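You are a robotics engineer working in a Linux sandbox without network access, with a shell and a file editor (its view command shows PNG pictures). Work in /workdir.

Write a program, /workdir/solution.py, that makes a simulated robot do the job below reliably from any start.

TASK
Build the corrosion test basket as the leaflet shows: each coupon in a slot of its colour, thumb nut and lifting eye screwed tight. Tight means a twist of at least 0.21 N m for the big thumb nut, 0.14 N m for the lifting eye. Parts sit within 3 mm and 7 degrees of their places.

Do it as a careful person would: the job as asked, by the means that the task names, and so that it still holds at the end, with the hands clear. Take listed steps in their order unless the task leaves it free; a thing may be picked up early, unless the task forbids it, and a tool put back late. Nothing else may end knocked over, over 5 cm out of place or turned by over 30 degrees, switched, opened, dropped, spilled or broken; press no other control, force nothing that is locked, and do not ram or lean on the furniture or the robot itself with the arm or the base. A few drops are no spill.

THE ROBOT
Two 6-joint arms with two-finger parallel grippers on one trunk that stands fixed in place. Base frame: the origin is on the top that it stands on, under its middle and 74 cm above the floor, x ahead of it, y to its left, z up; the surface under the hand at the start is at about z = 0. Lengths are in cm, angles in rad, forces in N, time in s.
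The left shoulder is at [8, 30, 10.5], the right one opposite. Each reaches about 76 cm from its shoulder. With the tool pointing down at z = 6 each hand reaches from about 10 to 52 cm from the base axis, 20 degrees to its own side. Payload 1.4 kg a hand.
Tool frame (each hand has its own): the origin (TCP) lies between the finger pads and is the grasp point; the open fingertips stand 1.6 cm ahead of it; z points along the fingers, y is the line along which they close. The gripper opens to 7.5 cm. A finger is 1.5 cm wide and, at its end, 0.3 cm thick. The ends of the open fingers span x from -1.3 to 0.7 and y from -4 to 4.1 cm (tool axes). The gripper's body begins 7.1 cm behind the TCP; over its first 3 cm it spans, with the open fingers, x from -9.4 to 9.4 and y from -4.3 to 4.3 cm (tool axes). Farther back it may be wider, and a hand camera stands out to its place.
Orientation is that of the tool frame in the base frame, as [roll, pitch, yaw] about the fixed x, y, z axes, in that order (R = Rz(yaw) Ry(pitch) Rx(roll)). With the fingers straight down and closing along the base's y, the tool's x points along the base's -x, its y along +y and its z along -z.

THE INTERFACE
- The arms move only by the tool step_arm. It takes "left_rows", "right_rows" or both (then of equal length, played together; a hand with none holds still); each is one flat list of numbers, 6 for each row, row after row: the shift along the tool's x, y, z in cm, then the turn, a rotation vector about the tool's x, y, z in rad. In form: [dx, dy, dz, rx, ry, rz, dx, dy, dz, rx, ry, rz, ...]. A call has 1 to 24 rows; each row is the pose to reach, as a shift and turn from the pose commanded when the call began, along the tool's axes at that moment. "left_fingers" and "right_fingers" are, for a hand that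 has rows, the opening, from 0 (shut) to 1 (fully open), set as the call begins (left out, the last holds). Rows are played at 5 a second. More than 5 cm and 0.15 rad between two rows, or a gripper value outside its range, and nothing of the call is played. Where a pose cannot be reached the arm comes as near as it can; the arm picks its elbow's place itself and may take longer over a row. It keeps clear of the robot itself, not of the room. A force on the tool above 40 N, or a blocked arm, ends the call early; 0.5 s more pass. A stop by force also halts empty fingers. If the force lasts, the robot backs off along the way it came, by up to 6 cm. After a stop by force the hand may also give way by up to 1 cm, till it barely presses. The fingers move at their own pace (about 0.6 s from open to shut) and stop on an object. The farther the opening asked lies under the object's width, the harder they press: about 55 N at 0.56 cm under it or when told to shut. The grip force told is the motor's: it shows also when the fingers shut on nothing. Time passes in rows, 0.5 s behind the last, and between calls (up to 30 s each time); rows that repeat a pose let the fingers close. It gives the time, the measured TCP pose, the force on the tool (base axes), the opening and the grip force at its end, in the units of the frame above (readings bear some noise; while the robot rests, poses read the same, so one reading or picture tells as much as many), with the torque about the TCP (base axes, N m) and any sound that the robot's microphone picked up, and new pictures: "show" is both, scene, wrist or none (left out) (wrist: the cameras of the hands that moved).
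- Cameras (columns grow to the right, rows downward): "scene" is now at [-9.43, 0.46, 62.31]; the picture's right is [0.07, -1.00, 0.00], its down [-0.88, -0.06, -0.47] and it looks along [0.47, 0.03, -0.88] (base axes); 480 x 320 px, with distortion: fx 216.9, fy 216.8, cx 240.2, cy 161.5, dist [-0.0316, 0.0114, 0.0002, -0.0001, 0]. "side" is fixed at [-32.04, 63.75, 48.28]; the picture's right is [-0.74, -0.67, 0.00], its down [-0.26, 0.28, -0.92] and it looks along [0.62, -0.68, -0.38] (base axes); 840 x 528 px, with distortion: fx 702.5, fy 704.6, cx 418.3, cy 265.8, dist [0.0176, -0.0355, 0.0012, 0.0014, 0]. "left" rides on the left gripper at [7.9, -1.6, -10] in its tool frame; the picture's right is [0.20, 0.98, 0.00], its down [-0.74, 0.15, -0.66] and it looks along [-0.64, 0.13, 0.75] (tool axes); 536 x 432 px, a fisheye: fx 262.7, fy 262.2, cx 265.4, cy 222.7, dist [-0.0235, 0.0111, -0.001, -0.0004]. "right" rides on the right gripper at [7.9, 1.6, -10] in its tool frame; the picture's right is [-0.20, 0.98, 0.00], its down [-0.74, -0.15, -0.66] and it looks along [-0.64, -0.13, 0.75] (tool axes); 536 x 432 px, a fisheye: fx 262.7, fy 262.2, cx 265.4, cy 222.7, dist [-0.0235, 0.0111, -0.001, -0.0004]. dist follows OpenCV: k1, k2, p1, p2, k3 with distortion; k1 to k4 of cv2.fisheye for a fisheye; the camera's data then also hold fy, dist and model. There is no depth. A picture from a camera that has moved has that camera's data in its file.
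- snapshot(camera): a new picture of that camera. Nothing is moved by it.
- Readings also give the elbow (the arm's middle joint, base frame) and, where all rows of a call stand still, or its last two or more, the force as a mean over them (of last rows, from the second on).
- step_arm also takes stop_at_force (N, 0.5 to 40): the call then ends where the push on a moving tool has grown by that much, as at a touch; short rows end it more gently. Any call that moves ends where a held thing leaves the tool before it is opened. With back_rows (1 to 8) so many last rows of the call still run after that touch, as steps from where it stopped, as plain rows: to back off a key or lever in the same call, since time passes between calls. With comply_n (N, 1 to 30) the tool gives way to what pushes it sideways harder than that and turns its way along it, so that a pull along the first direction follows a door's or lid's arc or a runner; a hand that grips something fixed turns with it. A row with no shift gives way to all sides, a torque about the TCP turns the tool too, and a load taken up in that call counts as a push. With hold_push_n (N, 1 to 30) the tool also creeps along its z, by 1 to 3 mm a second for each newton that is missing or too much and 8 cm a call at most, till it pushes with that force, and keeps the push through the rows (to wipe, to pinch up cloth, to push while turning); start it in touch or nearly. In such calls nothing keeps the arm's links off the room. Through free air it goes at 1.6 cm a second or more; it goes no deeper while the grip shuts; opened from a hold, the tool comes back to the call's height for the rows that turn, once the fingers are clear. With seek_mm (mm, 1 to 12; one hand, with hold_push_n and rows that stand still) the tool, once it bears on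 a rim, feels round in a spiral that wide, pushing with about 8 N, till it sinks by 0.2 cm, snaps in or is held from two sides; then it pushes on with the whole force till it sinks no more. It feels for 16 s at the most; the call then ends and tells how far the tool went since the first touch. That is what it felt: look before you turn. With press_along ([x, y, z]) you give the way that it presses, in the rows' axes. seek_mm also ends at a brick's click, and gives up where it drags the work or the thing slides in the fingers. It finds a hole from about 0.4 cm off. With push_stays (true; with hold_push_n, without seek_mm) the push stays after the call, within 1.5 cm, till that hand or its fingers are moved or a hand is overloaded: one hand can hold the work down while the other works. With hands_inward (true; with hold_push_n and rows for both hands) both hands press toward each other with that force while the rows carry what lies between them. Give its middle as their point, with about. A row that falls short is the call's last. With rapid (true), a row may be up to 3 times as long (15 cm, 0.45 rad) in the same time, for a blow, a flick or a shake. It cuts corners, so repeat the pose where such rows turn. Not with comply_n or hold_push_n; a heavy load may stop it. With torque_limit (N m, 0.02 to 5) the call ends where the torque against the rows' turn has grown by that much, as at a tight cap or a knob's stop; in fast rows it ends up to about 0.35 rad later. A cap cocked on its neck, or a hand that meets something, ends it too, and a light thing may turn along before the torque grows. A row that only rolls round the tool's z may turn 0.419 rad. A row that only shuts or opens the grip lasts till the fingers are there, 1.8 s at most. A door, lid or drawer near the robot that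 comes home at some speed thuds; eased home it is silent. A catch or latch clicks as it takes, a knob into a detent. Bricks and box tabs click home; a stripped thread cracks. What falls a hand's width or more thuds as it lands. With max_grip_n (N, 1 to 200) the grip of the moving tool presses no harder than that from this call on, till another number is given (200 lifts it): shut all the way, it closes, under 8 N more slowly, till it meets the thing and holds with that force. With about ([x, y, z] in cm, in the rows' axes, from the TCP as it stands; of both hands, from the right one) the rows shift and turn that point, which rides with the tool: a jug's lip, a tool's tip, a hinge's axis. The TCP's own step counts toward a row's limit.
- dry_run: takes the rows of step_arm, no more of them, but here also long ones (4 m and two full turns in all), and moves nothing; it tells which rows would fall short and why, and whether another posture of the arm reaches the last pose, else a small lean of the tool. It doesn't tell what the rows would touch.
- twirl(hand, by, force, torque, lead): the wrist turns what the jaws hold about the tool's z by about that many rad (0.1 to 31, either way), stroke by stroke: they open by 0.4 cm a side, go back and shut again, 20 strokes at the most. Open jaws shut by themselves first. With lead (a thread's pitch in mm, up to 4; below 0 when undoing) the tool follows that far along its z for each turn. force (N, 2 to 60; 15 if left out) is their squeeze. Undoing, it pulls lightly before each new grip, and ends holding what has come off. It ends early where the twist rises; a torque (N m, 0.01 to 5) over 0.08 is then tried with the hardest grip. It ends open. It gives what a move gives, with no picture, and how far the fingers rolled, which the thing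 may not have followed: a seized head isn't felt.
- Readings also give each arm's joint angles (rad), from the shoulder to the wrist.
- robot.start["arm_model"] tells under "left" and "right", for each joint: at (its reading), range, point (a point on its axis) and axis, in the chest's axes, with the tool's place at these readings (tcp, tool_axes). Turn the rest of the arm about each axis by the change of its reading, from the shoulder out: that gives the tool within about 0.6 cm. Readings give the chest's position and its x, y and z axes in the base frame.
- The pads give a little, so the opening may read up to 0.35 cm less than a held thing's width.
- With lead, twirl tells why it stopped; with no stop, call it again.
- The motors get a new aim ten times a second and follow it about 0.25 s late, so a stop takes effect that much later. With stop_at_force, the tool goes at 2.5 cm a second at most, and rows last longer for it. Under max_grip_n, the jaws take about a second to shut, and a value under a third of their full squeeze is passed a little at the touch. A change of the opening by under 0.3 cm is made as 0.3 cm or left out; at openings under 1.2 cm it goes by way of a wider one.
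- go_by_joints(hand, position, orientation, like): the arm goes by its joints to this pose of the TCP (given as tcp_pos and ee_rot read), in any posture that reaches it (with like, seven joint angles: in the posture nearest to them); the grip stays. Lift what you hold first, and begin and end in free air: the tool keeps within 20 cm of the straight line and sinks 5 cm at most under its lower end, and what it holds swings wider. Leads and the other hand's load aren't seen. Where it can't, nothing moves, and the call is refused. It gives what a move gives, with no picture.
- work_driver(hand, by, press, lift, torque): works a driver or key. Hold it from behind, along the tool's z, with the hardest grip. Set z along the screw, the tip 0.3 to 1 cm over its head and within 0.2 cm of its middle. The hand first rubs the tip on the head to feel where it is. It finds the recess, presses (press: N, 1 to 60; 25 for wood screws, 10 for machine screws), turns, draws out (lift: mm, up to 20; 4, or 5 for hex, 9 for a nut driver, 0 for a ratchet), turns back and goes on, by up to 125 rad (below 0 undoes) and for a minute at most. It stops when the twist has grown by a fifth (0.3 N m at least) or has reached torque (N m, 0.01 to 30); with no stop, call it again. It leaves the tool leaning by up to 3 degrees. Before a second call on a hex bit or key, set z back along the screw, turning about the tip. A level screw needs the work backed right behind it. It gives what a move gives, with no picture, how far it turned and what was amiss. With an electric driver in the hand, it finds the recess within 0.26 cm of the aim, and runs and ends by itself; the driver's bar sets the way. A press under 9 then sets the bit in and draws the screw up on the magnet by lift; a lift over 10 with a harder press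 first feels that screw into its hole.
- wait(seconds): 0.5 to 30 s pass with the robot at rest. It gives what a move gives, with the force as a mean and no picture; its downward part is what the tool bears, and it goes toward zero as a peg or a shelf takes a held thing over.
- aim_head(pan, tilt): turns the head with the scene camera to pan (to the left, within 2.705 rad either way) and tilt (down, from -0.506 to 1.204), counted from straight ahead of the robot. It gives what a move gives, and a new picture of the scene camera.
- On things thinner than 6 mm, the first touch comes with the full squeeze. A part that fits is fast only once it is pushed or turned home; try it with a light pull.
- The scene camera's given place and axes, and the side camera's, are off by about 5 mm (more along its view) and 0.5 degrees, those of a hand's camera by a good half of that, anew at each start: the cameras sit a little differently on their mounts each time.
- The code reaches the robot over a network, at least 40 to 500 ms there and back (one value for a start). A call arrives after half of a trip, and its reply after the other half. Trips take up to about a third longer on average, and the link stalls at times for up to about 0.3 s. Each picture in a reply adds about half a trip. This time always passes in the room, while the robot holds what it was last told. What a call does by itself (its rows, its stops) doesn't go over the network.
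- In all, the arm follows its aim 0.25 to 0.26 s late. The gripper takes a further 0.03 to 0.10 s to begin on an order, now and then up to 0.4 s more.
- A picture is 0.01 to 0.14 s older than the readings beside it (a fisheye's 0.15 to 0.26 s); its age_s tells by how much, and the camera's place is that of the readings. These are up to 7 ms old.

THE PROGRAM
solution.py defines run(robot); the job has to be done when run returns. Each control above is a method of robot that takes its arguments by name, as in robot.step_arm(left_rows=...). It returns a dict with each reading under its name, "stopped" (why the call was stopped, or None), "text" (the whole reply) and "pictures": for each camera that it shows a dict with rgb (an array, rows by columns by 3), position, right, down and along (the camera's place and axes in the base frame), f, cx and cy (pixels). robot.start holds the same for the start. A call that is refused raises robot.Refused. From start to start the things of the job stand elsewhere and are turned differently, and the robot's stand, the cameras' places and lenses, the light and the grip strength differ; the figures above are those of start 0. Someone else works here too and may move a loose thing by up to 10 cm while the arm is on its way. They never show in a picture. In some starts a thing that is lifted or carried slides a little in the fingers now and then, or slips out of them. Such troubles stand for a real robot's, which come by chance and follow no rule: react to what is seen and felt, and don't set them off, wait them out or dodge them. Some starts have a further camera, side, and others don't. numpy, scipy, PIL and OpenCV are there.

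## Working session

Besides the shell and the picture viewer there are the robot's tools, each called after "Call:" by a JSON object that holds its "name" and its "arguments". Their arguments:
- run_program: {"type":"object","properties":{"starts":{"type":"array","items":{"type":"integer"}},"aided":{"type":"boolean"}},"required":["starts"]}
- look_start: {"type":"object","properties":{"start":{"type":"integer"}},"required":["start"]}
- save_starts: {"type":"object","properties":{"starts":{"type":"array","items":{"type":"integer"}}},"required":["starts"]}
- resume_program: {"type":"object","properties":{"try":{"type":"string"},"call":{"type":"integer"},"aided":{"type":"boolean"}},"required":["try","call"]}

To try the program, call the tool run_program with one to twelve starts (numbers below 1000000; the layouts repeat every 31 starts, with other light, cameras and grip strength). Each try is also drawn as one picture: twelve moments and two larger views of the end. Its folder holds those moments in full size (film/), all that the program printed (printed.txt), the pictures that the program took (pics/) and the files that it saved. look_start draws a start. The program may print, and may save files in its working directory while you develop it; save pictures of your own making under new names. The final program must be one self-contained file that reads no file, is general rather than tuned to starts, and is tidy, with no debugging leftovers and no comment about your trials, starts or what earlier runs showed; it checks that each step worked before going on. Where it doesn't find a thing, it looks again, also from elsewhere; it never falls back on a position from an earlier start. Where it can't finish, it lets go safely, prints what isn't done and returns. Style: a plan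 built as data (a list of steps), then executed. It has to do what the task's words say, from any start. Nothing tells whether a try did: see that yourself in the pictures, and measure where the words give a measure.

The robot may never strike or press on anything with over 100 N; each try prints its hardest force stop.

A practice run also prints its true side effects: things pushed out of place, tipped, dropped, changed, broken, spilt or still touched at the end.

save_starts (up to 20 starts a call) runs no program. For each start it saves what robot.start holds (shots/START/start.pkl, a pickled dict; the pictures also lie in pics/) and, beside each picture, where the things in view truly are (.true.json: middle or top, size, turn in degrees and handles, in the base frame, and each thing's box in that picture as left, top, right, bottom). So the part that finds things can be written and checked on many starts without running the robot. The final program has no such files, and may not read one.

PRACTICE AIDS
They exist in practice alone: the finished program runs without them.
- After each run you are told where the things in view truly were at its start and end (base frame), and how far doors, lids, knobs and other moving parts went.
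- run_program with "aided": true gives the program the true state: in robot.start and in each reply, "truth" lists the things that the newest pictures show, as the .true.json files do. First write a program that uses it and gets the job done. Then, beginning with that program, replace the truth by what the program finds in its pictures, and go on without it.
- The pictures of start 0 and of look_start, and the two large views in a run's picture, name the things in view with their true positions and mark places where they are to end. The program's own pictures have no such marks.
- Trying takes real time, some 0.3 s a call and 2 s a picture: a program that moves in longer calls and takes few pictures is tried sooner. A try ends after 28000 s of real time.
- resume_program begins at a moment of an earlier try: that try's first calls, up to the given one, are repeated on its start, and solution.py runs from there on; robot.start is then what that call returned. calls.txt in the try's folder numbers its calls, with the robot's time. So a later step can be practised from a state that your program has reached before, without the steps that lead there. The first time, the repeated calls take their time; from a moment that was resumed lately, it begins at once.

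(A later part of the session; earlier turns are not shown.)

```bash
cd /workdir; cat src/h_plan.py; cat dev/off.py
```

```text
# ---------------------------------------------------------------- choosing grips

PAD = np.array([0.05, 0.0, 1.1])
YAWS = np.arange(24) * 15 * DEG
# A part's weight and the squeeze that holds it (N), and after how many steps of yaw it looks the same again.
TRAITS = {"foot": (12.3, 60, 24), "carrier": (3.3, 60, 24), "sleeve": (0.0, 60, 1), "coupon": (0.3, 35, 12),
          "guard": (0.4, 35, 1), "keeper": (1.0, 35, 8), "washer": (0.0, 35, 1), "nut": (0.4, 35, 1),
          "eye": (0.4, 60, 1)}


class Handle:
    """Ways to hold a kind of part where it is so wide: for each height and lean, one at each yaw of the tool.

    The heights are the fingertips' on a part that stands. With clearance they are the pads', and the fingers reach
    no farther than that past the axis of a part that lies. Keyed parts are held at those yaws only. A handle that is
    not final serves only to move the part on the bench."""

    def __init__(self, kind, heights, width, keyed=range(24), leans=range(-30, 51, 10), clearance=None, final=True):
        self.width, self.final = width, final
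        self.weight, self.squeeze, self.symmetry = TRAITS[kind]
        self.hover = KINDS[kind][1][-1][-1] - min(heights) + 1.2
        self.press = 0.4 * (kind == "washer" or (clearance or 1) < 0.6)
        holds = [self.hold(height, lean * DEG, clearance) for height in heights for lean in leans]
        self.holds = np.array([[at(0, 0, 0, yaw) @ hold for yaw in YAWS] for hold in holds])
        balls = hand_balls("left", width + 1.8)
        points = balls[:, :3] @ np.swapaxes(self.holds[..., :3, :3], -1, -2) + self.holds[..., None, :3, 3]
        room = distances(points, np.array(Thing(kind, kind, np.eye(4)).blocks())).min(-1) - balls[:, 3]
        self.usable = (room / needed_room(balls)).min(-1) > 0.7
        self.usable[:, [i for i in range(24) if i not in keyed]] = False

    @staticmethod
    def hold(height, lean, clearance):
        T = tool(height * UP, 0, lean) @ pose(-PAD)
        if clearance is None:
            return moved(T, (0.45 * np.cos(lean) + 0.62 * abs(np.sin(lean))) * UP)
        reach = np.max(np.sign(lean) * apply(T, FINGER_BALLS[:, :3])[:, 0] + FINGER_BALLS[:, 3])
        return moved(T, (-np.sign(lean) * max(reach + 0.07 - clearance, 0), 0, 0))

    def fits(self, gap):
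        """Whether fingers that have shut to this gap hold the part."""
        return gap > 0.06 and abs(gap - self.width + 0.08) < 0.35


def needed_room(balls):
    """The fingertips may come closer to things than the rest of the hand."""
    return 0.12 + 0.07 * np.linalg.norm(balls[:, :3] - PAD, axis=1) * (balls[:, 2] < 0.5)


STANDING_HANDLES = {
    "foot": Handle("foot", [10.5], 0.8),
    "carrier": Handle("carrier", [2.05], 2.4, leans=(-25, -20, -15, 0, 15, 30, 45)),
    "sleeve": Handle("sleeve", [2.3], 1.8),
    "coupon": Handle("coupon", [5.4], 0.3, (0, 12), range(-30, 51, 5)),
    "guard": Handle("guard", [5.6], 1.0),
    "keeper": Handle("keeper", [1.05], 2.4),
    "washer": Handle("washer", [0.1], 2.5),
    "nut": Handle("nut", [0.25], 3.2),
}
ACROSS = [sign * lean for sign in (1, -1) for lean in (50, 57, 65, 75, 90, 105, 120)]
LYING_HANDLES = {
    "sleeve": [Handle("sleeve", [2.9], 1.8, (6, 18), ACROSS, 0.9)],
    "coupon": [Handle("coupon", [5.9, 3.5], 2.0, (6, 18), ACROSS, 0.15),
               Handle("coupon", [5.9], 0.3, (0, 12), ACROSS, 1.0)],
    "guard": [Handle("guard", [5.9, 3.8, 1.5], 1.0, (6, 18), ACROSS, 0.5)],
    "eye": [Handle("eye", [EYE_RING], 3.1, (6, 18), (80, 85, 90, 100, 110), np.inf),
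            Handle("eye", [0.9], 2.1, (5, 6, 7, 17, 18, 19), (*range(-140, -59, 10), *range(60, 141, 10)), np.inf,
                   final=False)],
}
TURNING_HANDLES = {
    "nut": STANDING_HANDLES["nut"],
    "eye": Handle("eye", [0.8], 2.1, (0, 12), range(-10, 21, 5), np.inf),
}
STROKE_GAP = 5.2
BEST_STATION = np.array([21.0, 1.0])


def penalty(merit):
    """What a grip of this merit costs when ways of doing the whole job are compared."""
    return (2.6 - merit) ** 2 + 8 * max(1 - merit, 0) if merit else 50


class Goal:
    """A pose for a part on a bearer (None: the bench), reached from rise above. No grip for it beats its worth."""

    def __init__(self, T, bearer, rise, worth=3.0):
        self.pose, self.bearer, self.rise, self.worth = T, bearer, rise, worth
        self.merits = {}


class Grip:
    """An arm, a handle, one of its holds (the tool's pose in the part's axes), and the part's pose and bearer to be."""

    def __init__(self, merit, arm=None, handle=None, hold=None, goal=None, bearer=None):
        self.merit, self.arm, self.handle, self.hold, self.goal, self.bearer = merit, arm, handle, hold, goal, bearer


def best_of(grips):
    return max(grips, key=lambda grip: grip.merit, default=Grip(0.0))


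class Planner:
    """Finds the arm and the grip that suit a part both where it is and where it is to go."""

    def __init__(self, bench):
        self.bench = bench

    def merits(self, arm, thing, tools, width, spare, rise):
        """How well each tool pose suits a grip of this width, opened by spare and reached from rise above; 0: not.

        Fingertips that already hold the thing may graze what lies under it."""
        slack = np.minimum(arm.slack(tools), arm.slack(moved(tools, rise * UP)))
        spare_slack = slack - (0.04 if rise else -0.015)
        merits, reached = np.zeros(len(tools)), spare_slack > 0
        if reached.any():
            balls = np.r_[hand_balls(arm.side, width + spare), finger_balls(width)]
            room = self.bench.room(tools[reached], balls, self.bench.obstacles(arm, self.bench.family(thing)))
            ratio = room / needed_room(balls)
            tips, rest = ratio[:, balls[:, 2] > 0.5].min(1), ratio[:, balls[:, 2] <= 0.5].min(1)
            lean = np.arccos(np.clip(-tools[reached, 2, 2], -1, 1))
            ease = np.minimum(slack[reached] / 0.2, 1) + np.minimum(rest / 2, 1) + 0.6 - 0.5 * lean
            ease *= np.interp(spare_slack[reached], (0, 0.055), (0.05, 1))
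            ease *= self.bench.leeway(tools[reached], balls)
            ease *= tips > (-1.0 if thing.held else 0.3)
            merits[reached] = np.maximum(ease, 0) * np.clip((rest - 0.4) / 0.5, 0, 1) ** 2
        return merits

    def rate(self, arm, thing, handle, T, rise, wanted, spare):
        """The merits of the handle's wanted holds on the thing at pose T."""
        merits = np.zeros(wanted.shape)
        merits[wanted] = self.merits(arm, thing, T @ handle.holds[wanted], handle.width, spare, rise)
        return merits

    @staticmethod
    def handles(thing, T):
        return LYING_HANDLES[thing.kind] if tilt_of(T) > 0.3 else [STANDING_HANDLES[thing.kind]]

    def picks(self, arm, thing, handle, T, wanted=True):
        return self.rate(arm, thing, handle, T, 3.0 if tilt_of(T) > 0.3 else handle.hover, handle.usable & wanted, 1.8)

    def places(self, arm, thing, handle, goal):
        """The merits of the handle's holds at the goal, for each turn of the part that looks the same there."""
        if (arm, handle) not in goal.merits:
            shifts = range(0, 24, handle.symmetry if goal.bearer else 24)
            wanted = np.any([np.roll(handle.usable, shift, 1) for shift in shifts], 0)
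            wanted &= handle.final or not goal.bearer
            merits = np.minimum(self.rate(arm, thing, handle, goal.pose, goal.rise, wanted, 0.9), goal.worth)
            goal.merits[arm, handle] = np.array([np.roll(merits, -shift, 1) for shift in shifts])
        return goal.merits[arm, handle]

    def direct(self, thing, goals, T=None):
        """The best grip for taking the thing from where it is, or from the pose T, straight to one of the goals."""
        T, grips = thing.grounded if T is None else T, []
        for arm in self.bench.arms.values() if goals else ():
            for handle in self.handles(thing, T):
                places = [self.places(arm, thing, handle, goal) for goal in goals]
                picks = self.picks(arm, thing, handle, T, np.concatenate(places).any(0))
                for goal, merits in zip(goals, places):
                    least = np.minimum(picks, merits)
                    merits = (least > 0) * (0.7 * least + 0.15 * (picks + merits))
                    turn, row, yaw = np.unravel_index(merits.argmax(), merits.shape)
                    grips.append(Grip(min(merits.max(), goal.worth), arm, handle, handle.holds[row, yaw],
                                      goal.pose @ at(0, 0, 0, YAWS[turn * handle.symmetry]), goal.bearer))
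        return best_of(grips)

    def as_held(self, thing, goal, rise):
        """Of the poses that look the same as the goal, the best one for a thing as it is held; None if none will do."""
        goals = np.array([goal @ at(0, 0, 0, yaw) for yaw in YAWS[::thing.bearer.handle.symmetry]])
        merits = self.merits(thing.bearer, thing, goals @ inv(thing.local), thing.bearer.handle.width, 0.9, rise)
        return goals[merits.argmax()] if merits.any() else None

    def free_places(self, radius, but):
        """Places between the arms where a thing of this radius can stand, and the room around it there."""
        places = np.array([(x, y, 0.5) for x in np.arange(12, 42, 1.5) for y in np.arange(-24, 24.1, 1.5)])
        blocks = self.bench.obstacles(but=but)[1:]
        blocks[:, 5] = 0
        room = np.minimum(distances(places, blocks).min(1), self.bench.clutter[cells_of(places)] - 2) - radius
        return places[room > 1.2, :2], room[room > 1.2]

    def detour(self, thing, goals, aside=0.0):
        """The best grip for putting the thing down, at least aside from the first goal, where it can go on from."""
        radius = max(thing.shape[0][4], 2.5, thing.shape[-1][-1] / 2)
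        spots, room = self.free_places(radius, self.bench.family(thing))
        reach = np.array([np.linalg.norm(spots - shoulder[:2], axis=1) for shoulder in SHOULDERS.values()])
        order = np.argsort(np.maximum(reach.max(0), 38) - 2 * np.minimum(room, 6))
        best, tried = Grip(0.0), []
        for spot in spots[order]:
            if len(tried) == 12 or best.merit > 1.5:
                break
            if norm(spot - goals[0].pose[:2, 3]) > aside and all(norm(spot - other) > 5 for other in tried):
                tried.append(spot)
                stops = [Goal(T, None, 3.0, 0.85 * self.direct(thing, goals, T).merit)
                         for yaw in YAWS[::2] for T in at_rest(thing.kind, at(*spot, 0, yaw))]
                best = best_of([best, self.direct(thing, [stop for stop in stops if stop.worth > best.merit])])
        return best

    def way(self, thing, goal):
        """The first grip on the thing's way to the goal: straight there, or by a seat in the rack or the bench."""
        rack, goals = self.bench.things["rack"], [goal]
        if self.direct(thing, goals).merit < 1.2 and thing.kind in ("coupon", "guard"):
            taken = [part.local[:3, 3] for part in self.bench.borne_by(rack)]
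            goals += [Goal(rack.pose @ seat, rack, 2.2, 0.85 * self.direct(thing, [goal], rack.pose @ seat).merit)
                      for kind, seat in RACK_SEATS.values()
                      if kind == thing.kind and all(norm(seat[:3, 3] - place) > 1 for place in taken)]
        grip = self.direct(thing, goals)
        return best_of([grip, self.detour(thing, goals)]) if grip.merit < 1.2 and thing.bearer is None else grip

    def choose(self, thing, goal):
        """The first grip on the best way to the goal, with either end for its top if the thing's ends are alike."""
        grip = self.way(thing, goal)
        if thing.lying and thing.kind in REVERSIBLE:
            thing.reverse()
            other = self.way(thing, goal)
            if other.merit > grip.merit:
                return other
            thing.reverse()
        return grip

    def stroke(self, thing, T):
        """The best arm and hold for half turns of a part at T; the hold is the one in the middle of the stroke."""
        handle, grips = TURNING_HANDLES[thing.kind], []
        for arm in self.bench.arms.values():
            wanted = np.tile(handle.usable.any(1)[:, None], 24)
            merits = self.rate(arm, thing, handle, T, 0.0, wanted, STROKE_GAP - handle.width)
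            merits = np.min([np.roll(merits, shift, 1) for shift in range(-6, 7)], 0)
            grips.append(Grip(merits.max(), arm, handle, handle.holds.reshape(-1, 4, 4)[merits.argmax()]))
        return best_of(grips)

    def viewpoints(self, thing, arms):
        """Arms and tool poses for a clear look at a thing, the best first and each well apart from the others."""
        bench, target, options = self.bench, thing.middle, []
        whole = bench.family(thing if thing.slotted else thing.root)
        others = [other for other in bench.things.values() if other not in whole]
        solids = [solid for other in others for solid in other.solids(other.pose)]
        marks = (apply(thing.pose, thing.balls()[:, :3]) if thing.lying or thing.slotted else target[None]) + 0.5 * UP
        back = {"rack": 17, "foot": 15, "carrier": 11, "keeper": 11}.get(thing.kind, 8) + 4 * (not thing.sighted)
        choices = np.array([(yaw * DEG, lean * DEG, aside)
                            for yaw in range(-90, 91, 15) for lean in range(0, 61, 10) for aside in (0, 0.5, -0.5)])
        for arm in arms:
            tools = np.array([tool(target, heading(arm.side, target) + yaw, lean) @ at(0, aside * (back + 10), -back)
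                              for yaw, lean, aside in choices])
            slack = arm.slack(tools)
            room = bench.room(tools, bench.balls(arm, Arm.OPEN), bench.obstacles(arm)).min(1)
            merit = (np.minimum(slack / 0.3, 1) + np.minimum(room / 5, 1) - np.abs(choices - [0, 0.35, 0]) @ [0.2, 1, 2]
                     - 0.02 * norm(target - SHOULDERS[arm.side]) - 0.6 * arm.parked)
            for i in np.flatnonzero((slack > 0.08) & (room > 2.3)):
                eye = (tools[i] @ arm.mount)[:3, 3]
                unseen = np.mean([hidden(eye, marks, solids, margin) for margin in (0.2, 1.0)])
                options.append((merit[i] - 4 * max(unseen, thing.deceives(eye)), arm, tools[i]))
        chosen = []
        for _, arm, T in sorted(options, key=lambda option: -option[0]):
            if all(norm((T @ arm.mount - S @ other.mount)[:3, 3]) > 9 for other, S in chosen):
                chosen.append((arm, T))
        return chosen

    def aiming_poses(self, arm, thing, entry):
        """Tool poses near the part's entry from which the camera sees past what the hand holds, the best first.

        The end of a slender part should show against the bare bench."""
        bench, options = self.bench, []
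        asides = (7.5, 10.5, 13.5) if thing.shape[0][4] > 3 else (0.5, 2.5, 4.0, 5.5)
        standing = [solid for other in bench.things.values() if not other.held for solid in other.solids(other.pose)]
        shifts = [polar(aside, yaw, rise) for aside in asides for yaw in YAWS[::2] for rise in (1.6, 3.0)]
        tools = np.array([moved(entry, shift) @ inv(thing.local) for shift in shifts])
        room = bench.room(tools, bench.balls(arm, arm.gap), bench.obstacles(arm)).min(1)
        marks = [polar(5.6, yaw, 2.0) for yaw in YAWS[::2]] + [z * UP for z in (6, 9, 12, 14.5)]
        marks = np.r_[apply(bench.things["foot"].pose, marks), [entry[:3, 3]] * 4]
        for T, shift, slack, free in zip(tools, shifts, arm.slack(tools), room):
            if slack > 0.03 and free > 0.3:
                camera = T @ arm.mount
                solids = [solid_at(T, solid) for solid in hand_solids(arm.gap)] + thing.solids(T @ thing.local)
                ahead = apply(inv(camera), marks)
                clear = ~hidden(camera[:3, 3], marks, solids, 0.2) & (np.hypot(*ahead.T[:2]) < 1.1 * ahead[:, 2])
                merit = 5 * min(clear.mean(), 0.75) + min(slack / 0.2, 1) + min(free, 1) - 0.13 * norm(shift)
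                if thing.kind in ("coupon", "guard"):
                    ends = apply(T @ thing.local, np.outer([-1.5, -0.7, 0, 1, 2.5], UP))
                    merit -= hidden(camera[:3, 3], ends, standing, 0.4).mean()
                    merit -= hidden(camera[:3, 3], 3 * ends[:3] - 2 * camera[:3, 3], standing, 0.4).mean()
                options.append((merit, T))
        chosen = []
        for _, T in sorted(options, key=lambda option: -option[0]):
            if all(norm((T - other)[:3, 3]) > 3 for other in chosen):
                chosen.append(T)
        return chosen

    def rehearse(self, steps, station, limit):
        """The cost of the steps with the foot at this station; gives up at the limit."""
        things, cost = self.bench.things, 1.5 * max(17 - station[0, 3], 0)
        before = [(thing, thing.local, thing.bearer) for thing in things.values()]
        things["foot"].local = station
        for step in steps:
            if cost >= limit:
                break
            thing = things[step.part]
            goal = Goal(things[step.on].pose @ step.seat, things[step.on], step.depth + 0.8)
            if step.action == "screw":
                merit = self.stroke(thing, goal.pose).merit
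            else:
                merit = self.direct(thing, [goal]).merit
                by_detour = 0.45 * max(merits.max() for merits in goal.merits.values())
                if merit < by_detour and thing.bearer is None:
                    liftable = max(self.picks(arm, thing, handle, thing.grounded).max() for arm, handle in goal.merits)
                    merit = max(merit, min(0.45 * liftable, by_detour))
            thing.local, thing.bearer = step.seat, things[step.on]
            cost += penalty(merit)
        for thing, local, bearer in before:
            thing.local, thing.bearer = local, bearer
        return cost

    def clearing(self, steps):
        """A part that lies where the foot would stand best, and a grip that moves it aside; None if there is none."""
        things = self.bench.things
        gap = lambda step: norm(things[step.part].middle[:2] - BEST_STATION) - things[step.part].shape[0][4]
        for step in sorted((step for step in steps if step.action == "fit"), key=gap):
            thing = things[step.part]
            if thing.bearer is None and gap(step) < 9:
                goal = Goal(at(*BEST_STATION) @ step.seat, things[step.on], step.depth + 0.8)
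                grip = self.detour(thing, [goal], 11 + thing.shape[0][4])
                if grip.merit > 0.85:
                    return thing, grip
        return None

    def station(self, steps):
        """Where to build: a grip that moves the foot there (None where it stands well as it is), and the cost."""
        foot = self.bench.things["foot"]
        spots, room = self.free_places(6.0, [foot])
        left, right = (np.linalg.norm(spots - shoulder[:2], axis=1) for shoulder in SHOULDERS.values())
        awkward = (np.maximum(left - 35, 0) + np.maximum(right - 32, 0) + np.maximum(26 - np.minimum(left, right), 0)
                   + np.maximum(18 - spots[:, 0], 0) + np.maximum(3 - room, 0))
        best, least, tried = None, self.rehearse(steps, foot.pose, np.inf) - 1.0, []
        moving = lambda grip: 0.3 * penalty(grip.merit)
        for spot in spots[np.argsort(awkward)]:
            if len(tried) >= (5 if least < 5.5 else 12 if least < 9 else 30):
                break
            if all(norm(spot - other) > 3.5 for other in tried):
                tried.append(spot)
                for yaws in YAWS.reshape(6, 4).T:
                    goals = [Goal(at(*spot, 0, yaw_of(foot.pose) + yaw), None, 5.5) for yaw in yaws]
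                    grips = [grip for grip in (self.direct(foot, [goal]) for goal in goals) if grip.merit]
                    if grips:
                        grip = min(grips, key=lambda one: moving(one) + self.rehearse(steps[:1], one.goal, np.inf))
                        cost = moving(grip) + self.rehearse(steps, grip.goal, least - moving(grip))
                        if cost < least:
                            best, least = grip, cost
        return best, least


# offline replay of saved sightings: exec this, then see_case(run, n)
import sys,glob,os
os.environ['OFFLINE']='1'
exec(''.join(open(f).read() for f in sorted(glob.glob('/workdir/src/*.py'))+['/workdir/dev/harness.py','/workdir/dev/trace.py']))
os.makedirs('/workdir/runs/000_off',exist_ok=True); os.chdir('/workdir/runs/000_off'); Dev.logf=sys.stdout
def rundir(r): return sorted(glob.glob(f'/workdir/runs/*{r}'))[-1]
def case(r,n):
    eyes,arm,view,thing,Dev.truth=load_state(f'{rundir(r)}/sees/{n}.pkl',None)
    for t in eyes.bench.things.values(): t.edges,t.shape=KINDS[t.kind]
    for a in eyes.bench.arms.values(): a.__dict__.setdefault('shunned',[])
    return eyes,arm,view,thing
def state(r,n):
    b=load_state(f'{rundir(r)}/states/{n}.pkl',None)
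    for t in b.things.values(): t.edges,t.shape=KINDS[t.kind]
    return b
if __name__=='__main__' and len(sys.argv)>2 and sys.argv[0].endswith('off.py'):
    for n in sys.argv[2:]:
        eyes,arm,view,thing=case(sys.argv[1],n); eyes.see(arm,view,thing)
```

```bash
cd /workdir; cat src/e1_parts.py src/g_bench.py
```

```text
# ---------------------------------------------------------------- the parts
# Each part has its origin in the middle of its underside, z up.

REDDER, BLUER, PALER = (0.7, -0.7, 0), (-0.7, 0, 0.7), (1.2, 0, -0.9)
AXIS = np.zeros(3)
ROD_TOP = 14.8
SLOT_RADIUS, HOLE_RADIUS, PIN = 3.6, 4.6, polar(4.2, -PI / 2)
HOLE_ANGLES = (90 * DEG, 210 * DEG, 330 * DEG)
EYE_RING = 3.06


def finger_edges(gap):
    edges = []
    for side in (1, -1):
        outline = (FINGER_OUTLINE + [0, gap / 2, 0]) * [1, side, 1]
        for i, (count, trim) in enumerate(((8, 0.4), (7, 0.3), (1, 0), (3, 0.25), (10, 0.4))):
            edges.append(line(outline[i], outline[i + 1], None, count, trim))
    return np.concatenate(edges)


def hand_solids(gap):
    hulls = [ConvexHull((np.array(piece) + [0, gap / 2, 0]) * [1, side, 1]).equations * [1, 1, 1, -1]
             for piece in FINGER_PIECES for side in (1, -1)]
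    return hulls + [block((-10, -6, -20), (1.2, 6, -6.6))]


def unhidden(eye, edges, *solids):
    edges = np.concatenate(edges)
    return edges[~hidden(eye, edges[:, :3], solids, 0.0)]


def rod_edges(eye):
    return np.r_[flanks(eye, AXIS, 0.4, 1.8, 11.5, None, 16), flanks(eye, AXIS, 0.365, 12.0, ROD_TOP - 0.1, None, 10),
                 near_arc(eye, (0, 0, ROD_TOP), 0.34, None, 4, 0.55, far=True)]


def foot_edges(eye):
    pin = [flanks(eye, PIN, 0.28, 1.5, 3.0, REDDER, 4), near_arc(eye, PIN + 1.5 * UP, 0.28, REDDER, 3, 0.6),
           near_arc(eye, PIN + 3.0 * UP, 0.26, REDDER, 4, 0.6, far=True)]
    plate = unhidden(eye, [ring((0, 0, 1.5), 5.985, RED, 60)] + pin, prism(0.55, 1.6, ROD_TOP))
    return np.r_[plate, rod_edges(eye)]


def carrier_marks():
    z, inner, outer, half = 1.82, 2.446, 4.76, 0.73
    mark = np.concatenate(
        [line((inner, -half, z), (outer, -half, z), dark(BLUE)), line((outer, half, z), (inner, half, z), dark(BLUE))]
        + [line((x, a, z), (x, b, z), dark(BLUE), 1) for x, a, b in
           ((outer, -half, -0.3), (outer, 0.3, half), (inner, half, 0.3), (inner, -0.3, -half))])
    return np.concatenate([placed(at(0, 0, 0, i * PI / 3), mark) for i in range(6)]
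                          + [ring(polar(HOLE_RADIUS, a, z), 0.894, dark(GREY), 16) for a in HOLE_ANGLES]
                          + [ring(PIN + z * UP, 0.755, REDDER, 20), ring((0, 0, 1.8), 5.6, RED, 48)])


CARRIER_MARKS = carrier_marks()


def carrier_edges(eye):
    return np.r_[unhidden(eye, [CARRIER_MARKS], prism(1.3, 1.8, 3.65)), ring((0, 0, 3.6), 0.45, dark(GREY), 12)]


def keeper_edges(eye):
    """From low down it is not seen against the bench, and its holes do not show."""
    low = eye[2] < 0.6 * norm(eye[:2])
    plate = [ring((0, 0, 0.8), 5.6, None if low else RED, 48)]
    if low:
        hub = [flanks(eye, AXIS, 1.19, 0.9, 2.4, None, 8), near_arc(eye, 0.8 * UP, 1.19, None, 12)]
    else:
        plate += [ring(polar(HOLE_RADIUS, a, 0.8), 0.4, dark(GREY), 12) for a in HOLE_ANGLES]
        hub = [ring((0, 0, 2.4), 0.45, dark(GREY), 12), near_arc(eye, (0, 0, 2.4), 1.19, GREY, 6)]
    return np.concatenate([unhidden(eye, plate, prism(1.3, 0.8, 2.45))] + hub)


def tube_edges(eye, radius, height, mix, bore):
    if eye[2] < 0:
        return placed(end_for_end(height), tube_edges(apply(end_for_end(height), eye), radius, height, mix, bore))
    side = np.r_[flanks(eye, AXIS, radius, 0, height, mix, max(1, int(2.5 * height))),
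                 near_arc(eye, 0.04 * UP, radius, mix, 10)]
    if eye[2] < height:
        return np.r_[side, near_arc(eye, height * UP, radius, dark(mix), 10)]
    return np.r_[side, near_arc(eye, height * UP, radius, mix, 14, far=True),
                 near_arc(eye, height * UP, radius, GREY, 10), ring(height * UP, bore, dark(GREY), 10)]


def sleeve_edges(eye):
    return tube_edges(eye, 0.89, 3.98, BLUER, 0.47)


def nut_edges(eye):
    return tube_edges(eye, 1.57, 1.29, dark(BLUE), 0.425)


def washer_edges(eye):
    return np.r_[ring(0.5 * UP, 1.24, GREY, 24), ring(0.5 * UP, 0.5, dark(GREY), 12)]


def guard_edges(eye):
    return np.r_[flanks(eye, AXIS, 0.5, 0.15, 7.0, None, 14), near_arc(eye, 0.05 * UP, 0.45, None, 5, 0.6),
                 near_arc(eye, 7.05 * UP, 0.5, GREY, 5), near_arc(eye, 8.05 * UP, 0.15, None, 1, 0.1, far=True)]


def lying_guard_edges(eye):
    """The lit part of a guard rod that lies, with the tip that tells one end from the other."""
    side, below = np.cross(UP, eye) / norm(eye[:2]), eye[2] < 0
    profile = ((0.25, 7.3), (0.23, 7.75), (0.08, 8.2), (-0.08, 8.2), (-0.23, 7.75), (-0.25, 7.3))
    tip = [r * side + z * UP for r, z in profile]
    return np.concatenate([flanks(eye, AXIS, 0.43, 0.15, 7.0, GREY, 12),
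                           near_arc(eye, AXIS, 0.43, dark(GREY) if below else GREY, 6, 0.6, far=below)]
                          + [line(a, b, GREY, 2, 0.05) for a, b in zip(tip, tip[1:])])


def coupon_edges(eye):
    """The edges of the coupon's outline."""
    half, centre = np.array([0.99, 0.145, 3.5]), 3.5 * UP
    facing = lambda axis, sign: sign * (eye - centre)[axis] > half[axis]
    edges = []
    for along, a, b in ((0, 1, 2), (1, 2, 0), (2, 0, 1)):
        for sa in (1, -1):
            for sb in (1, -1):
                if facing(a, sa) != facing(b, sb):
                    middle, run = centre.copy(), np.eye(3)[along] * half[along]
                    middle[[a, b]] += sa * half[a], sb * half[b]
                    edges.append(line(middle - run, middle + run, None, (8, 6, 14)[along], (0.2, 0.1, 0.2)[along]))
    return np.concatenate(edges)


def eye_edges(eye, shade=0.0):
    """The outlines of the collar and of the ring, a hoop of round bar in the xz plane, less a rim of shade."""
    a = np.arange(28) * 2 * PI / 28
    radial, along = np.c_[np.cos(a), 0 * a, np.sin(a)], np.c_[-np.sin(a), 0 * a, np.cos(a)]
    core = EYE_RING * UP + 1.235 * radial
    outward = np.cross(along, eye - core)
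    outward *= (0.37 - shade) / np.linalg.norm(outward, axis=1, keepdims=True)
    hoop = np.r_[edge_rows(core + outward, along, PALER), edge_rows(core - outward, -along, PALER)]
    face = block((-1.5, -0.35, 1.6), (1.5, 0.35, 2.4))
    radius = 1.045 - shade
    collar = [flanks(eye, AXIS, radius, 0, 1.6, PALER, 6), near_arc(eye, AXIS, radius, PALER, 10, far=eye[2] < 0)]
    if eye[2] < -2:
        collar += [near_arc(eye, AXIS, radius, dark(GREY), 8, 0.6), ring(AXIS, 0.45, dark(GREY), 10)]
    for edges in collar[1:]:
        edges[:, 3:6] *= np.sign(eye[2])
    return np.r_[unhidden(eye, [hoop], prism(1.2, -0.1, 1.95)), unhidden(eye, collar, face)]


def rack_edges(eye):
    outline = [(-12.8, -5.5, 1.8), (12.8, -5.5, 1.8), (12.8, 5.5, 1.8), (-12.8, 5.5, 1.8)]
    return np.concatenate([line(outline[i], outline[(i + 1) % 4], RED, count, 0.4)
                           for i, count in enumerate((40, 20, 40, 20))])


def cylinder(radius, low, high, x=0.0, y=0.0):
    """A block of a part's shape: middle x and y, half length, half width, corner radius, bottom and top."""
    return x, y, 0, 0, radius, low, high


def slab(half_length, half_width, low, high):
    return 0, 0, half_length, half_width, 0, low, high


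KINDS = {
    "foot": (foot_edges, [cylinder(6, 0, 1.5), cylinder(0.3, 1.5, 3, *PIN[:2]), cylinder(0.4, 1.5, ROD_TOP)]),
    "carrier": (carrier_edges, [cylinder(5.6, 0, 1.8), cylinder(1.2, 1.8, 3.6)]),
    "sleeve": (sleeve_edges, [cylinder(0.9, 0, 4)]),
    "coupon": (coupon_edges, [slab(1, 0.15, 0, 7)]),
    "guard": (guard_edges, [cylinder(0.5, 0, 7.1), cylinder(0.3, 7.1, 8.1)]),
    "keeper": (keeper_edges, [cylinder(5.6, 0, 0.8), cylinder(1.2, 0.8, 2.4)]),
    "washer": (washer_edges, [cylinder(1.25, 0, 0.5)]),
    "nut": (nut_edges, [cylinder(1.6, 0, 1.3)]),
    "eye": (eye_edges, [cylinder(1.05, 0, 1.8), slab(1.55, 0.35, 1.8, 4.6)]),
    "rack": (rack_edges, [slab(12.8, 5.5, 0, 1.8)]),
}
LYING_EDGES = {"guard": lying_guard_edges, "eye": lambda eye: eye_edges(eye, 0.045)}
# How a part can rest on a level top: the height of its middle, the tilt of its axis, and its roll about that axis.
RESTS = {
    "sleeve": [(2.0, 0, 0), (0.9, PI / 2, 0)],
    "coupon": [(0.15, PI / 2, 0), (1.0, PI / 2, PI / 2)],
    "guard": [(0.5, PI / 2, 0), (4.05, 0, 0)],
    "washer": [(0.25, 0, 0)],
    "nut": [(0.65, 0, 0)],
    "eye": [(0.89, 103 * DEG, 0)],
}
REVERSIBLE = ("sleeve", "coupon")


def lain(kind, places):
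    """The pose of a part whose middle, yaw, tilt and roll are given, or a stack of such poses."""
    places = np.asarray(places, float)
    T = np.zeros(places.shape[:-1] + (4, 4))
    T[..., :3, :3], T[..., 3, 3] = Rotation.from_euler("ZXZ", places[..., 3:]).as_matrix(), 1
    T[..., :3, 3] = places[..., :3] - KINDS[kind][1][-1][-1] / 2 * T[..., :3, 2]
    return T


def at_rest(kind, T):
    """The poses in which a part can rest on the bench at the place T, the usual one first."""
    return [T @ lain(kind, (0, 0, height, 0, tilt, roll)) for height, tilt, roll in RESTS.get(kind, ())] or [T]


def corners(x, y, half_x, half_y, radius, low, high, yaw=0.0, margin=0.0):
    rim = np.array([polar(1, (i + 0.5) * PI / 8) for i in range(16)])
    rim = rim * (radius + margin) + np.sign(rim) * [half_x, half_y, 0]
    return apply(at(x, y, 0, yaw), np.r_[rim + low * UP, rim + (high + margin) * UP])


def distances(points, blocks):
    """Distance from each point to each block; a block's row is followed by its yaw."""
    x, y, half_x, half_y, radius, low, high, yaw = blocks.T
    dx, dy, z = points[..., 0, None] - x, points[..., 1, None] - y, points[..., 2, None]
    u, v = np.abs(dx * np.cos(yaw) + dy * np.sin(yaw)) - half_x, np.abs(dy * np.cos(yaw) - dx * np.sin(yaw)) - half_y
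    level = np.hypot(np.maximum(u, 0), np.maximum(v, 0)) + np.minimum(np.maximum(u, v), 0) - radius
    upright = np.maximum(low - z, z - high)
    return np.hypot(np.maximum(level, 0), np.maximum(upright, 0)) + np.minimum(np.maximum(level, upright), 0)


class Thing:
    """A part or the rack. Its pose is kept relative to what bears it: another thing, a hand, or the bench (None).

    posture is the way it rests on the bench: its pose relative to the place under its middle.
    origin and target, each a relative pose and a bearer, tell where a hand took it and is to put it."""

    def __init__(self, name, kind, local, bearer=None):
        self.name, self.kind, self.local, self.bearer = name, kind, local, bearer
        self.edges, self.shape = KINDS[kind]
        self.sighted, self.posture, self.mishaps = False, np.eye(4), 0
        self.origin = self.target = None

    @property
    def held(self):
        return self.bearer is not None and not isinstance(self.bearer, Thing)

    @property
    def pose(self):
        return self.local if self.bearer is None else self.bearer.pose @ self.local

    @property
    def grounded(self):
        """Its pose without the error in the height at which it was seen on the bench."""
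        return self.pose if self.bearer else moved(self.pose, -(self.pose @ inv(self.posture))[2, 3] * UP)

    @property
    def middle(self):
        return apply(self.pose, (self.shape[-1][-1] if self.kind != "foot" else 2) / 2 * UP)

    @property
    def lying(self):
        return tilt_of(self.pose) > 0.3

    @property
    def root(self):
        return self.bearer.root if isinstance(self.bearer, Thing) else self

    @property
    def slotted(self):
        """Whether it is a slender part that stands among others in the rack or the carrier."""
        return self.kind in ("coupon", "guard") and isinstance(self.bearer, Thing)

    def deceives(self, eye):
        """Whether it is slotted, and seen from so high or so low that its empty seat might look the same."""
        x, y, z = eye - self.middle
        return self.slotted and not 0.3 < np.arctan2(np.hypot(x, y), z) < 0.98

    def height_over(self, seat):
        return apply(inv(seat), self.pose[:3, 3])[2]

    def reverse(self):
        """Takes its other end for its top."""
        turn = end_for_end(self.shape[-1][-1])
        self.local, self.posture = self.local @ turn, self.posture @ turn

    def solids(self, T):
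        return [solid_at(T, prism(r, low, high, x, y) if r else block((-hx, -hy, low), (hx, hy, high)))
                for x, y, hx, hy, r, low, high in self.shape]

    def blocks(self):
        T = self.pose
        if self.lying:
            balls = self.balls()
            return [(*cylinder(r, z - r, z + r, x, y), 0)
                    for (x, y, z), r in zip(apply(T, balls[:, :3]), 1.2 * balls[:, 3])]
        return [(*apply(T, (x, y, 0))[:2], hx, hy, r, low + T[2, 3], high + T[2, 3], yaw_of(T))
                for x, y, hx, hy, r, low, high in self.shape]

    def balls(self):
        """Balls along the rims of its blocks, in its own axes."""
        balls = []
        for x, y, hx, hy, r, low, high in self.shape:
            size = min(max(hy, r), (high - low) / 2, 0.9)
            count = 1 if r <= size else int(4 * r) + 2
            ends = [(hx - size, 0, 0), (size - hx, 0, 0)]
            plan = [polar(r - size, 2 * PI * i / count) for i in range(count)] if r else ends
            for z in np.linspace(low + size, high - size, int((high - low - 2 * size) / 1.2 + 1.8)):
                balls += [(x + px, y + py, z, size) for px, py, _ in plan]
        return np.array(balls)


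# ---------------------------------------------------------------- what is on the bench

RACK_SEATS = {
    **{f"coupon {i + 1}": ("coupon", at(4.2 * i - 10.5, 3.0, 0.4, PI / 2)) for i in range(6)},
    **{f"guard rod {i + 1}": ("guard", at(2.1 + 4.2 * i, -3.2, 0.4)) for i in range(3)},
    "washer": ("washer", at(-10.5, -3.2, 2.8)),
}
BENCH_TOP = (*cylinder(200, -5, 0), 0)
MAST = [(*cylinder(5.4, 0, 5.5), 0), (*cylinder(4.4, 0, 12), 0), (*cylinder(3.2, 0, 60, -1.0), 0)]
# The bases of the mast and of the arms, as they show in pictures.
BASES = [(*cylinder(4.8, 0, 4.0), 0), (*cylinder(3.0, 0, 10, -0.8), 0)] + [
    row for x, y, _ in SHOULDERS.values()
    for row in ((*cylinder(5.0, 0, 15, x, y), 0), (x, y, 3.7, 10.1, 0, 0, 0.4, 0))]
# What stands on the bench besides the parts is low; farther ahead stand leaflets, which are taller and lean back.
CLUTTER_HEIGHT, LEAFLETS_FROM, LEAFLET_HEIGHT, LEAFLET_LEAN = 17.0, 42.0, 30.0, 0.4
PARKED = np.array([1.5, 0.0, 1.35, 1.3, 0, 0])
UPPER_ARMS = {side: (*cylinder(3.8, 0, 42, x, y + 2 * np.sign(y)), 0) for side, (x, y, _) in SHOULDERS.items()}
# An arm balks where its hand comes within 1 or 2 cm of these blocks.
KEEP_OFF = [row for x, y, _ in SHOULDERS.values()
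            for row in ((*cylinder(5.0, 0, 15, x, y), 0), (x, y, 0, 8, 2.7, 0, 4, 0))]
MARGINS = (3.0, 2.2, 1.2, 0.7, 0.3)


class Bench:
    """The arms, the things as last seen, and ways to move among them."""

    def __init__(self, robot):
        self.robot = robot
        self.calibration = Calibration()
        self.arms = {side: Arm(robot, side, self.calibration) for side in SHOULDERS}
        self.things = {}
        self.clutter = np.full(MAP.shape[:2], 99.0)
        self.random = np.random.default_rng(0)

    def add(self, name, T):
        """Notes a thing that rests on the bench, roughly in the pose T."""
        thing = self.things[name] = self.things.get(name) or Thing(name, name, T)
        thing.local, thing.bearer, thing.sighted = T, None, False
        thing.posture = inv(at(*thing.middle[:2], 0, yaw_of(T))) @ T
        if name in Calibration.LANDMARKS:
            self.calibration.put(name, T)
        if name == "rack" and "washer" not in self.things:
            self.things.update({part: Thing(part, kind, seat, thing) for part, (kind, seat) in RACK_SEATS.items()})
        return thing

    def borne_by(self, bearer):
        return [thing for thing in self.things.values() if thing.bearer is bearer]

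    def held(self):
        return next((thing for thing in self.things.values() if thing.held), None)

    def family(self, thing):
        return [thing] + [member for child in self.borne_by(thing) for member in self.family(child)]

    def load_of(self, arm):
        return [member for held in self.borne_by(arm) for member in self.family(held)]

    def obstacles(self, arm=None, but=()):
        """The blocks that are in the way, with the parked arm if they are asked for the other one."""
        standing = [thing for thing in self.things.values() if thing not in but and thing.root.bearer is None]
        parked = [(*cylinder(7.5, 0, 42, x, y), 0) for side, (x, y, _) in SHOULDERS.items() if arm and side != arm.side]
        fixed = [BENCH_TOP] + MAST + BASES + KEEP_OFF + parked
        return np.array(fixed + [row for thing in standing for row in thing.blocks()])

    def balls(self, arm, gap):
        """The hand and what it holds as balls in the tool's axes."""
        balls = [hand_balls(arm.side, gap)]
        for thing in self.load_of(arm):
            own = thing.balls()
            balls.append(np.c_[apply(inv(arm.pose) @ thing.pose, own[:, :3]), own[:, 3]])
        return np.concatenate(balls)

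    def room(self, poses, balls, blocks):
        """For each pose, how far each ball stays from the blocks and the clutter."""
        points = balls[:, :3] @ np.swapaxes(poses[:, :3, :3], 1, 2) + poses[:, None, :3, 3]
        low, high = points.min((0, 1)) - 5, points.max((0, 1)) + 5
        size = blocks[:, 2:5].sum(1)[:, None]
        near = ((blocks[:, :2] + size > low[:2]) & (blocks[:, :2] - size < high[:2])).all(1) & (blocks[:, 6] > low[2])
        x, y, z = np.moveaxis(points, -1, 0)
        footing = np.stack([np.clip(LEAFLETS_FROM, x - LEAFLET_LEAN * np.abs(z), x), y], -1)
        above = z - np.where(x > LEAFLETS_FROM, LEAFLET_HEIGHT, CLUTTER_HEIGHT)
        free = np.hypot(self.clutter[cells_of(footing)], np.maximum(above, 0))
        if near.any():
            free = np.minimum(free, distances(points.astype(np.float32), blocks[near].astype(np.float32)).min(2))
        return free - balls[:, 3]

    def leeway(self, poses, balls):
        """For each pose, less than 1 where the hand comes so near an arm's base that its arm may balk."""
        points = balls[:, :3] @ np.swapaxes(poses[:, :3, :3], 1, 2) + poses[:, None, :3, 3]
        room = distances(points.astype(np.float32), np.array(KEEP_OFF, np.float32)).min(2) - balls[:, 3]
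        return np.interp(room.min(1), (0, 2.2, 4), (0.1, 0.5, 1))

    def route(self, arm, goal, gap, margin):
        """Joint angles to pass on the way to the tool pose goal: straight there, or by way of places higher up.

        The way keeps the margin from everything, except near its ends. None if there is no such way."""
        balls, blocks = self.balls(arm, gap), self.obstacles(arm)
        first, last = arm.joints, arm.solve(goal)
        ends = arm.pose_at([first, last])
        room = self.room(ends, balls, blocks)

        def free(a, b):
            count = int(norm((b - a) * JOINT_LEVERS) / 1.0) + 2
            poses = arm.pose_at(np.linspace(a, b, count))
            away = np.linalg.norm(poses[:, None, :3, 3] - ends[:, :3, 3], axis=2)
            needed = np.minimum(margin, (np.minimum(room, 1.0).min(1) - 0.2 + 0.09 * margin * away).min(1))
            return all((self.room(poses[i::4], balls, blocks).min(1) >= needed[i::4]).all()
                       for i in range(min(4, count)))

        def above(T, q, rise):
            for lean in (0, 10, 20, 30, 45, 60):
                raised = moved(T, rise * UP)
                raised[:3, :3] = pose(rotvec=polar(lean * DEG, q[0] - PI / 2))[:3, :3] @ T[:3, :3]
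                if arm.slack(raised) > 0.05:
                    return [arm.joints_at(raised)]
            return []

        def anywhere(q):
            turn = q[0] + self.random.normal(0, 0.3)
            place = SHOULDERS[arm.side] + polar(self.random.uniform(18, 42), turn, self.random.uniform(4, 20))
            T = tool(place, turn + self.random.uniform(-1, 1), self.random.uniform(0.3, 0.9))
            return [arm.joints_at(T)] if arm.slack(T) > 0.05 else []

        if free(first, last):
            return [last]
        outs, ins = [first], [last]
        for rise in (2, 4, 7, 11, 16, 22) + (None,) * 60:
            for near, far, T in ((outs, ins, ends[0]), (ins, outs, ends[1])):
                for q in above(T, near[0], rise) if rise else anywhere(near[0]):
                    parent = next((way for way in near if free(way[-6:], q)), None)
                    if parent is None:
                        continue
                    near.append(np.r_[parent, q])
                    for other in far:
                        if free(q, other[-6:]):
                            a, b = (near[-1], other) if near is outs else (other, near[-1])
                            return list(a.reshape(-1, 6)[1:]) + list(b.reshape(-1, 6)[::-1])
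        return None

    def make_way_for(self, arm):
        for other in self.arms.values():
            if other is not arm:
                self.park(other)

    def go(self, arm, goal, opening=None):
        """Brings the tool to the pose goal, clear of everything, with the other arm out of the way."""
        self.make_way_for(arm)
        self.travel(arm, goal, opening)

    def travel(self, arm, goal, opening=None, widest=2.2):
        routes = (self.route(arm, goal, max(arm.gap, opening or 0), margin) for margin in MARGINS if margin <= widest)
        route, path, last = next(filter(None, routes), None), [], arm.joints
        if route is None:
            arm.shunned.append(arm.reading_for(arm.solve(goal)))
            raise Trouble(f"the {arm.side} arm finds no free way")
        for q in route:
            count = int(norm((q - last) * JOINT_LEVERS) / (3.0 if arm.load > 8 else 5.5)) + 2
            path += list(last + np.outer(0.5 - 0.5 * np.cos(np.arange(1, count + 1) * PI / count), q - last))
            last = q
        arm.parked = False
        arm.follow(np.array(path), opening=opening)

    def approach(self, arm, goal):
        """A short move, in a straight line if nothing is in the way."""
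        self.make_way_for(arm)
        start = arm.pose
        poses = np.array([between(start, goal, share) for share in np.linspace(0, 1, 12)])
        if arm.slack(poses).min() > 0 and self.room(poses, self.balls(arm, arm.gap), self.obstacles(arm)).min() > 0.1:
            if norm(goal[:3, 3] - start[:3, 3]) > 1.5:
                arm.straight(goal)
        else:
            self.travel(arm, goal, widest=1.2)

    def withdraw(self, arm, T, rise):
        """Takes the open fingers off what they held at the tool pose T: upward, or backward if that is freer."""
        balls, blocks, options = self.balls(arm, arm.gap), self.obstacles(arm), []
        for way in (UP, UP - T[:3, 2], -T[:3, 2], -T[:3, 2] * [1, 1, 0] + 0.01 * UP):
            poses = np.array([moved(T, way / norm(way) * far) for far in np.linspace(0.3, rise, 8)])
            poses = poses[np.cumprod(arm.slack(poses) > 0) > 0]
            if len(poses):
                room = self.room(poses, balls, blocks).min(1)
                merit = min(room.min(), 0.25) * 10 + min(room[-1], 1.0) + len(poses) / 8 - 0.05 * len(options)
                options.append((merit, poses[-1]))
        if options:
            arm.straight(max(options, key=lambda option: option[0])[1], T, pace=0.8)

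    def park(self, arm):
        if not arm.parked:
            self.travel(arm, arm.pose_at(PARKED * [1 if arm.side == "left" else -1, 1, 1, 1, 1, 1]), widest=3.0)
            arm.parked = True
```

```bash
cd /workdir; cat dev/trace.py dev/slip.py dev/r5.py dev/r1.py; ls runs/048_start243 runs/048_start243/states | head -50
```

```text
# ---- tracing
def _desc(x):
    if isinstance(x, Thing): return x.name
    if isinstance(x, Arm): return x.side
    if isinstance(x, Step): return f'<{x.action} {x.part}>'
    if isinstance(x, Grip): return f'grip({x.merit:.1f} {x.arm.side if x.arm else None} w{x.handle.width if x.arm else 0} lean {np.arcsin(-x.hold[2, 0]) / DEG if x.arm else 0:.0f}/{180 - tilt_of(x.hold) / DEG if x.arm else 0:.0f} to {x.bearer.name if x.bearer else None})'
    if isinstance(x, np.ndarray): return str(x[:3, 3]) if x.shape == (4, 4) else str(x) if x.size < 8 else '..'
    if isinstance(x, (list, tuple)): return '[' + ','.join(_desc(y) for y in x[:4]) + ']'
    if isinstance(x, float): return f'{x:.2f}'
    if isinstance(x, (View, Survey)): return ''
    return str(x)
Dev.depth = 0
def _trace(cls, name, after=None, enter=True):
    f = getattr(cls, name)
    def g(self, *a, **k):
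        if enter: log('.' * Dev.depth + name, *[_desc(x) for x in a])
        Dev.depth += 1
        try: r = f(self, *a, **k)
        finally: Dev.depth -= 1
        if after: log('.' * Dev.depth + '=' + name, _desc(r), after(self, *a))
        return r
    setattr(cls, name, g)
def nearest_truth(thing):
    names = [TRUE_NAMES[thing.kind]] if thing.kind in TRUE_NAMES else ['guard rod'] if thing.kind == 'guard' else [c + ' coupon' for c in ('copper', 'brass', 'steel')] if thing.kind == 'coupon' else []
    l = [t for n in names for t in Dev.truth.get(n, [])]
    return min(l, key=lambda t: norm(np.array(t['centre']) - thing.middle)) if l else None
def where(thing):
    T = thing.pose; s = f'{thing.name} est {T[:3, 3]} yaw {yaw_of(T) / DEG:.1f} tilt {tilt_of(T) / DEG:.1f}'
    if isinstance(thing.bearer, Arm): s += f' inhand {thing.local[:3, 3]}'
    elif thing.bearer: s += f' local {tw(thing.local)}'
    t = nearest_truth(thing)
    if t: s += f" TRUE {t['centre']} z0 {t['foot_top_z'][0]} yaw {t['yaw']} tilt {t['tilt']}"
    return s
def armline(arm):
    T = arm.pose
    return f'tcp {T[:3, 3]} lean {180 - tilt_of(T) / DEG:.0f} gap {arm.gap} F {arm.force} lag {np.round((arm.aim - arm.read) * 1000).astype(int)}'
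for _n in ('survey', 'look_at', 'locate', 'review', 'fetch', 'take_aim', 'insert', 'put_down', 'hunt', 'fit', 'stand', 'screw', 'recover', 'seek', 'acquaint'): _trace(Builder, _n)
_trace(Builder, 'pick', lambda s, t, g: armline(g.arm))
_trace(Builder, 'inspect', lambda s, t, xy: where(t))
_trace(Silhouettes, 'find', lambda s, *a: '', False)
_trace(Builder, 'let_go')
_trace(Builder, 'push_to', lambda s, arm, t, seat, h, p: f'to {h:.2f} rel {tw(inv(seat) @ t.pose)} F {arm.force}', False)
_trace(Eyes, 'see', lambda s, arm, v, t: arm.side + ' ' + where(t), False)
_trace(Arm, 'settle', lambda s, T, p=AXIS, *a: f'miss {s.miss(T, p)} rot {tw(inv(T) @ s.pose)[3:]} droop {np.round(s.droop * 1000).astype(int)}', False)
_trace(Builder, 'enter', lambda s, arm, t, seat, h: f'{t.name} at {t.height_over(seat) - h:.2f}', False)
_trace(Arm, 'fingers', lambda s, *a: armline(s), False)
_trace(Bench, 'route', lambda s, arm, goal, *a: f'{arm.side} to {goal[:3, 3]} lean {180 - tilt_of(goal) / DEG:.0f}', False)
_trace(Builder, 'sweep', lambda s, arm, *a: armline(arm) + f' M {arm.torque[2]} tw {arm.twisting():.2f}', False)
_trace(Planner, 'station', lambda s, *a: '', False)
_ti = Trouble.__init__
def _tinit(s, *a): _ti(s, *a); log('TROUBLE', *a)
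Trouble.__init__ = _tinit
View.__getstate__ = lambda s: {**s.__dict__, 'rgb': cv2.imencode('.png', s.rgb.astype(np.uint8))[1]}
View.__setstate__ = lambda s, d: s.__dict__.update({**d, 'rgb': cv2.imdecode(d['rgb'], 1).astype(np.float32)})
_see = Eyes.see
def _see_saved(self, arm, view, thing):
    if sys._getframe(1).f_code.co_name != 'see' and not os.environ.get('OFFLINE'):
        os.makedirs('sees', exist_ok=True); c, self.bench.clutter = self.bench.clutter, None
        dump((self, arm, view, thing, Dev.truth), f'sees/{Dev.n + 1}.pkl'); self.bench.clutter = c
    return _see(self, arm, view, thing)
Eyes.see = _see_saved
# ---- simulated slips: Dev.slips maps a part's name to the number of commands after the grip at which it is let go
Dev.slips = {}; Dev.fuse = None
_play = Arm.play
def _play_slip(self, commands, opening=None, **options):
    if Dev.fuse is not None and Dev.fuse[0] is self and opening is None:
        commands = np.array(commands)
        if len(commands) > Dev.fuse[1]:
            k, Dev.fuse = Dev.fuse[1], None
            if k: _play(self, commands[:k], **options)
            try: _play(self, np.r_[commands[k:k + 2]], self.gap + 0.45)
            except Trouble: pass
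            _play(self, [self.aim] * 3, 0)
            self.aim_known = True
            log('SIMULATED SLIP at', self.pose[:3, 3])
            raise Trouble('simulated slip')
        Dev.fuse[1] -= len(commands)
    return _play(self, commands, opening, **options)
Arm.play = _play_slip
_fits = Handle.fits
def _fits_slip(self, gap):
    f = sys._getframe(1)
    if f.f_code.co_name == 'pick' and f.f_locals['thing'].name in Dev.slips and _fits(self, gap):
        Dev.fuse = [f.f_locals['arm'], Dev.slips.pop(f.f_locals['thing'].name)]
    return _fits(self, gap)
Handle.fits = _fits_slip
def go_on(robot, b, first):
    for step in PLAN[first:]:
        try:
            save_state(b, f'{PLAN.index(step)} {step.action} {step.part}')
            b.perform(step)
        except Exception as e:
            log(traceback.format_exc()); print('FAIL', step.action, step.part, repr(e))
            if not isinstance(e, Trouble) or b.bench.held() or step.part.split()[0] not in ('coupon', 'guard', 'washer'): break
    else:
        b.perform(CLEAR_HANDS); save_state(b, 'end')
        e = evaluate(robot); log('EVAL', e); print(e)
    print('t', Dev.t, 'calls', Dev.calls)
def run(robot):
    rng = np.random.default_rng(int(abs(robot.start['left_tcp_pos'][0]) * 1000 + robot.start['right_tcp_pos'][2] * 100))
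    names = [f'coupon {rng.integers(1, 7)}', f'guard rod {rng.integers(1, 4)}', *rng.choice(['sleeve', 'washer', 'nut', 'eye', 'keeper'], 3, replace=False)]
    Dev.slips = {str(n): int(rng.integers(7, 14)) for n in names}; print(Dev.slips)
    robot = Wrapped(robot); go_on(robot, Builder(robot, PLAN), 0)
def evaluate(robot):
    robot.snapshot(camera='scene')
    if not Dev.truth: return 'no truth'
    F = true_pose('foot'); out = []
    def rel(t): return apply(inv(F), [*t['centre'][:2], t['foot_top_z'][0]])
    for n, z in (('carrier', 1.5), ('sleeve', 5.1), ('keeper', 9.1), ('washer', 11.5), ('nut', 12.0), ('eye', 13.6)):
        t = Dev.truth[TRUE_NAMES[n]][0]; d = rel(t) - [0, 0, z]
        if norm(d) > .2 or t['tilt'] > 3: out.append(f"{n} off {d} tilt {t['tilt']}")
    for n in ('copper coupon', 'brass coupon', 'steel coupon', 'guard rod'):
        for t in Dev.truth[n]:
            p = rel(t); a = np.arctan2(p[1], p[0]) / DEG % 360
            if abs(norm(p[:2]) - (4.6 if n[0] == 'g' else 3.6)) > .3 or abs(p[2] - 1.9) > .15 or t['tilt'] > 5: out.append(f"{n} at {p} tilt {t['tilt']}")
            log(n, p, round(a), t['tilt'])
    return '; '.join(out) or 'ALL IN PLACE'
def go_on(robot, b, first):
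    try:
        for step in PLAN[first:]:
            save_state(b, f'{PLAN.index(step)} {step.action} {step.part}')
            b.perform(step)
        b.perform(CLEAR_HANDS); save_state(b, 'end')
        e = evaluate(robot); log('EVAL', e); print(e)
    except Exception as e: log(traceback.format_exc()); print('FAIL', step.action, step.part, repr(e))
    print('t', Dev.t, 'calls', Dev.calls)
def run(robot):
    robot = Wrapped(robot); go_on(robot, Builder(robot, PLAN), 0)
runs/048_start243:
calls.txt
film
film.png
fits
log.txt
pics
printed.txt
sees
solution.py
states

runs/048_start243/states:
0.pkl
130.pkl
148.pkl
167.pkl
252.pkl
270.pkl
287.pkl
320.pkl
33.pkl
51.pkl
551.pkl
574.pkl
594.pkl
6.pkl
642.pkl
660.pkl
683.pkl
72.pkl
806.pkl
853.pkl
949.pkl
```

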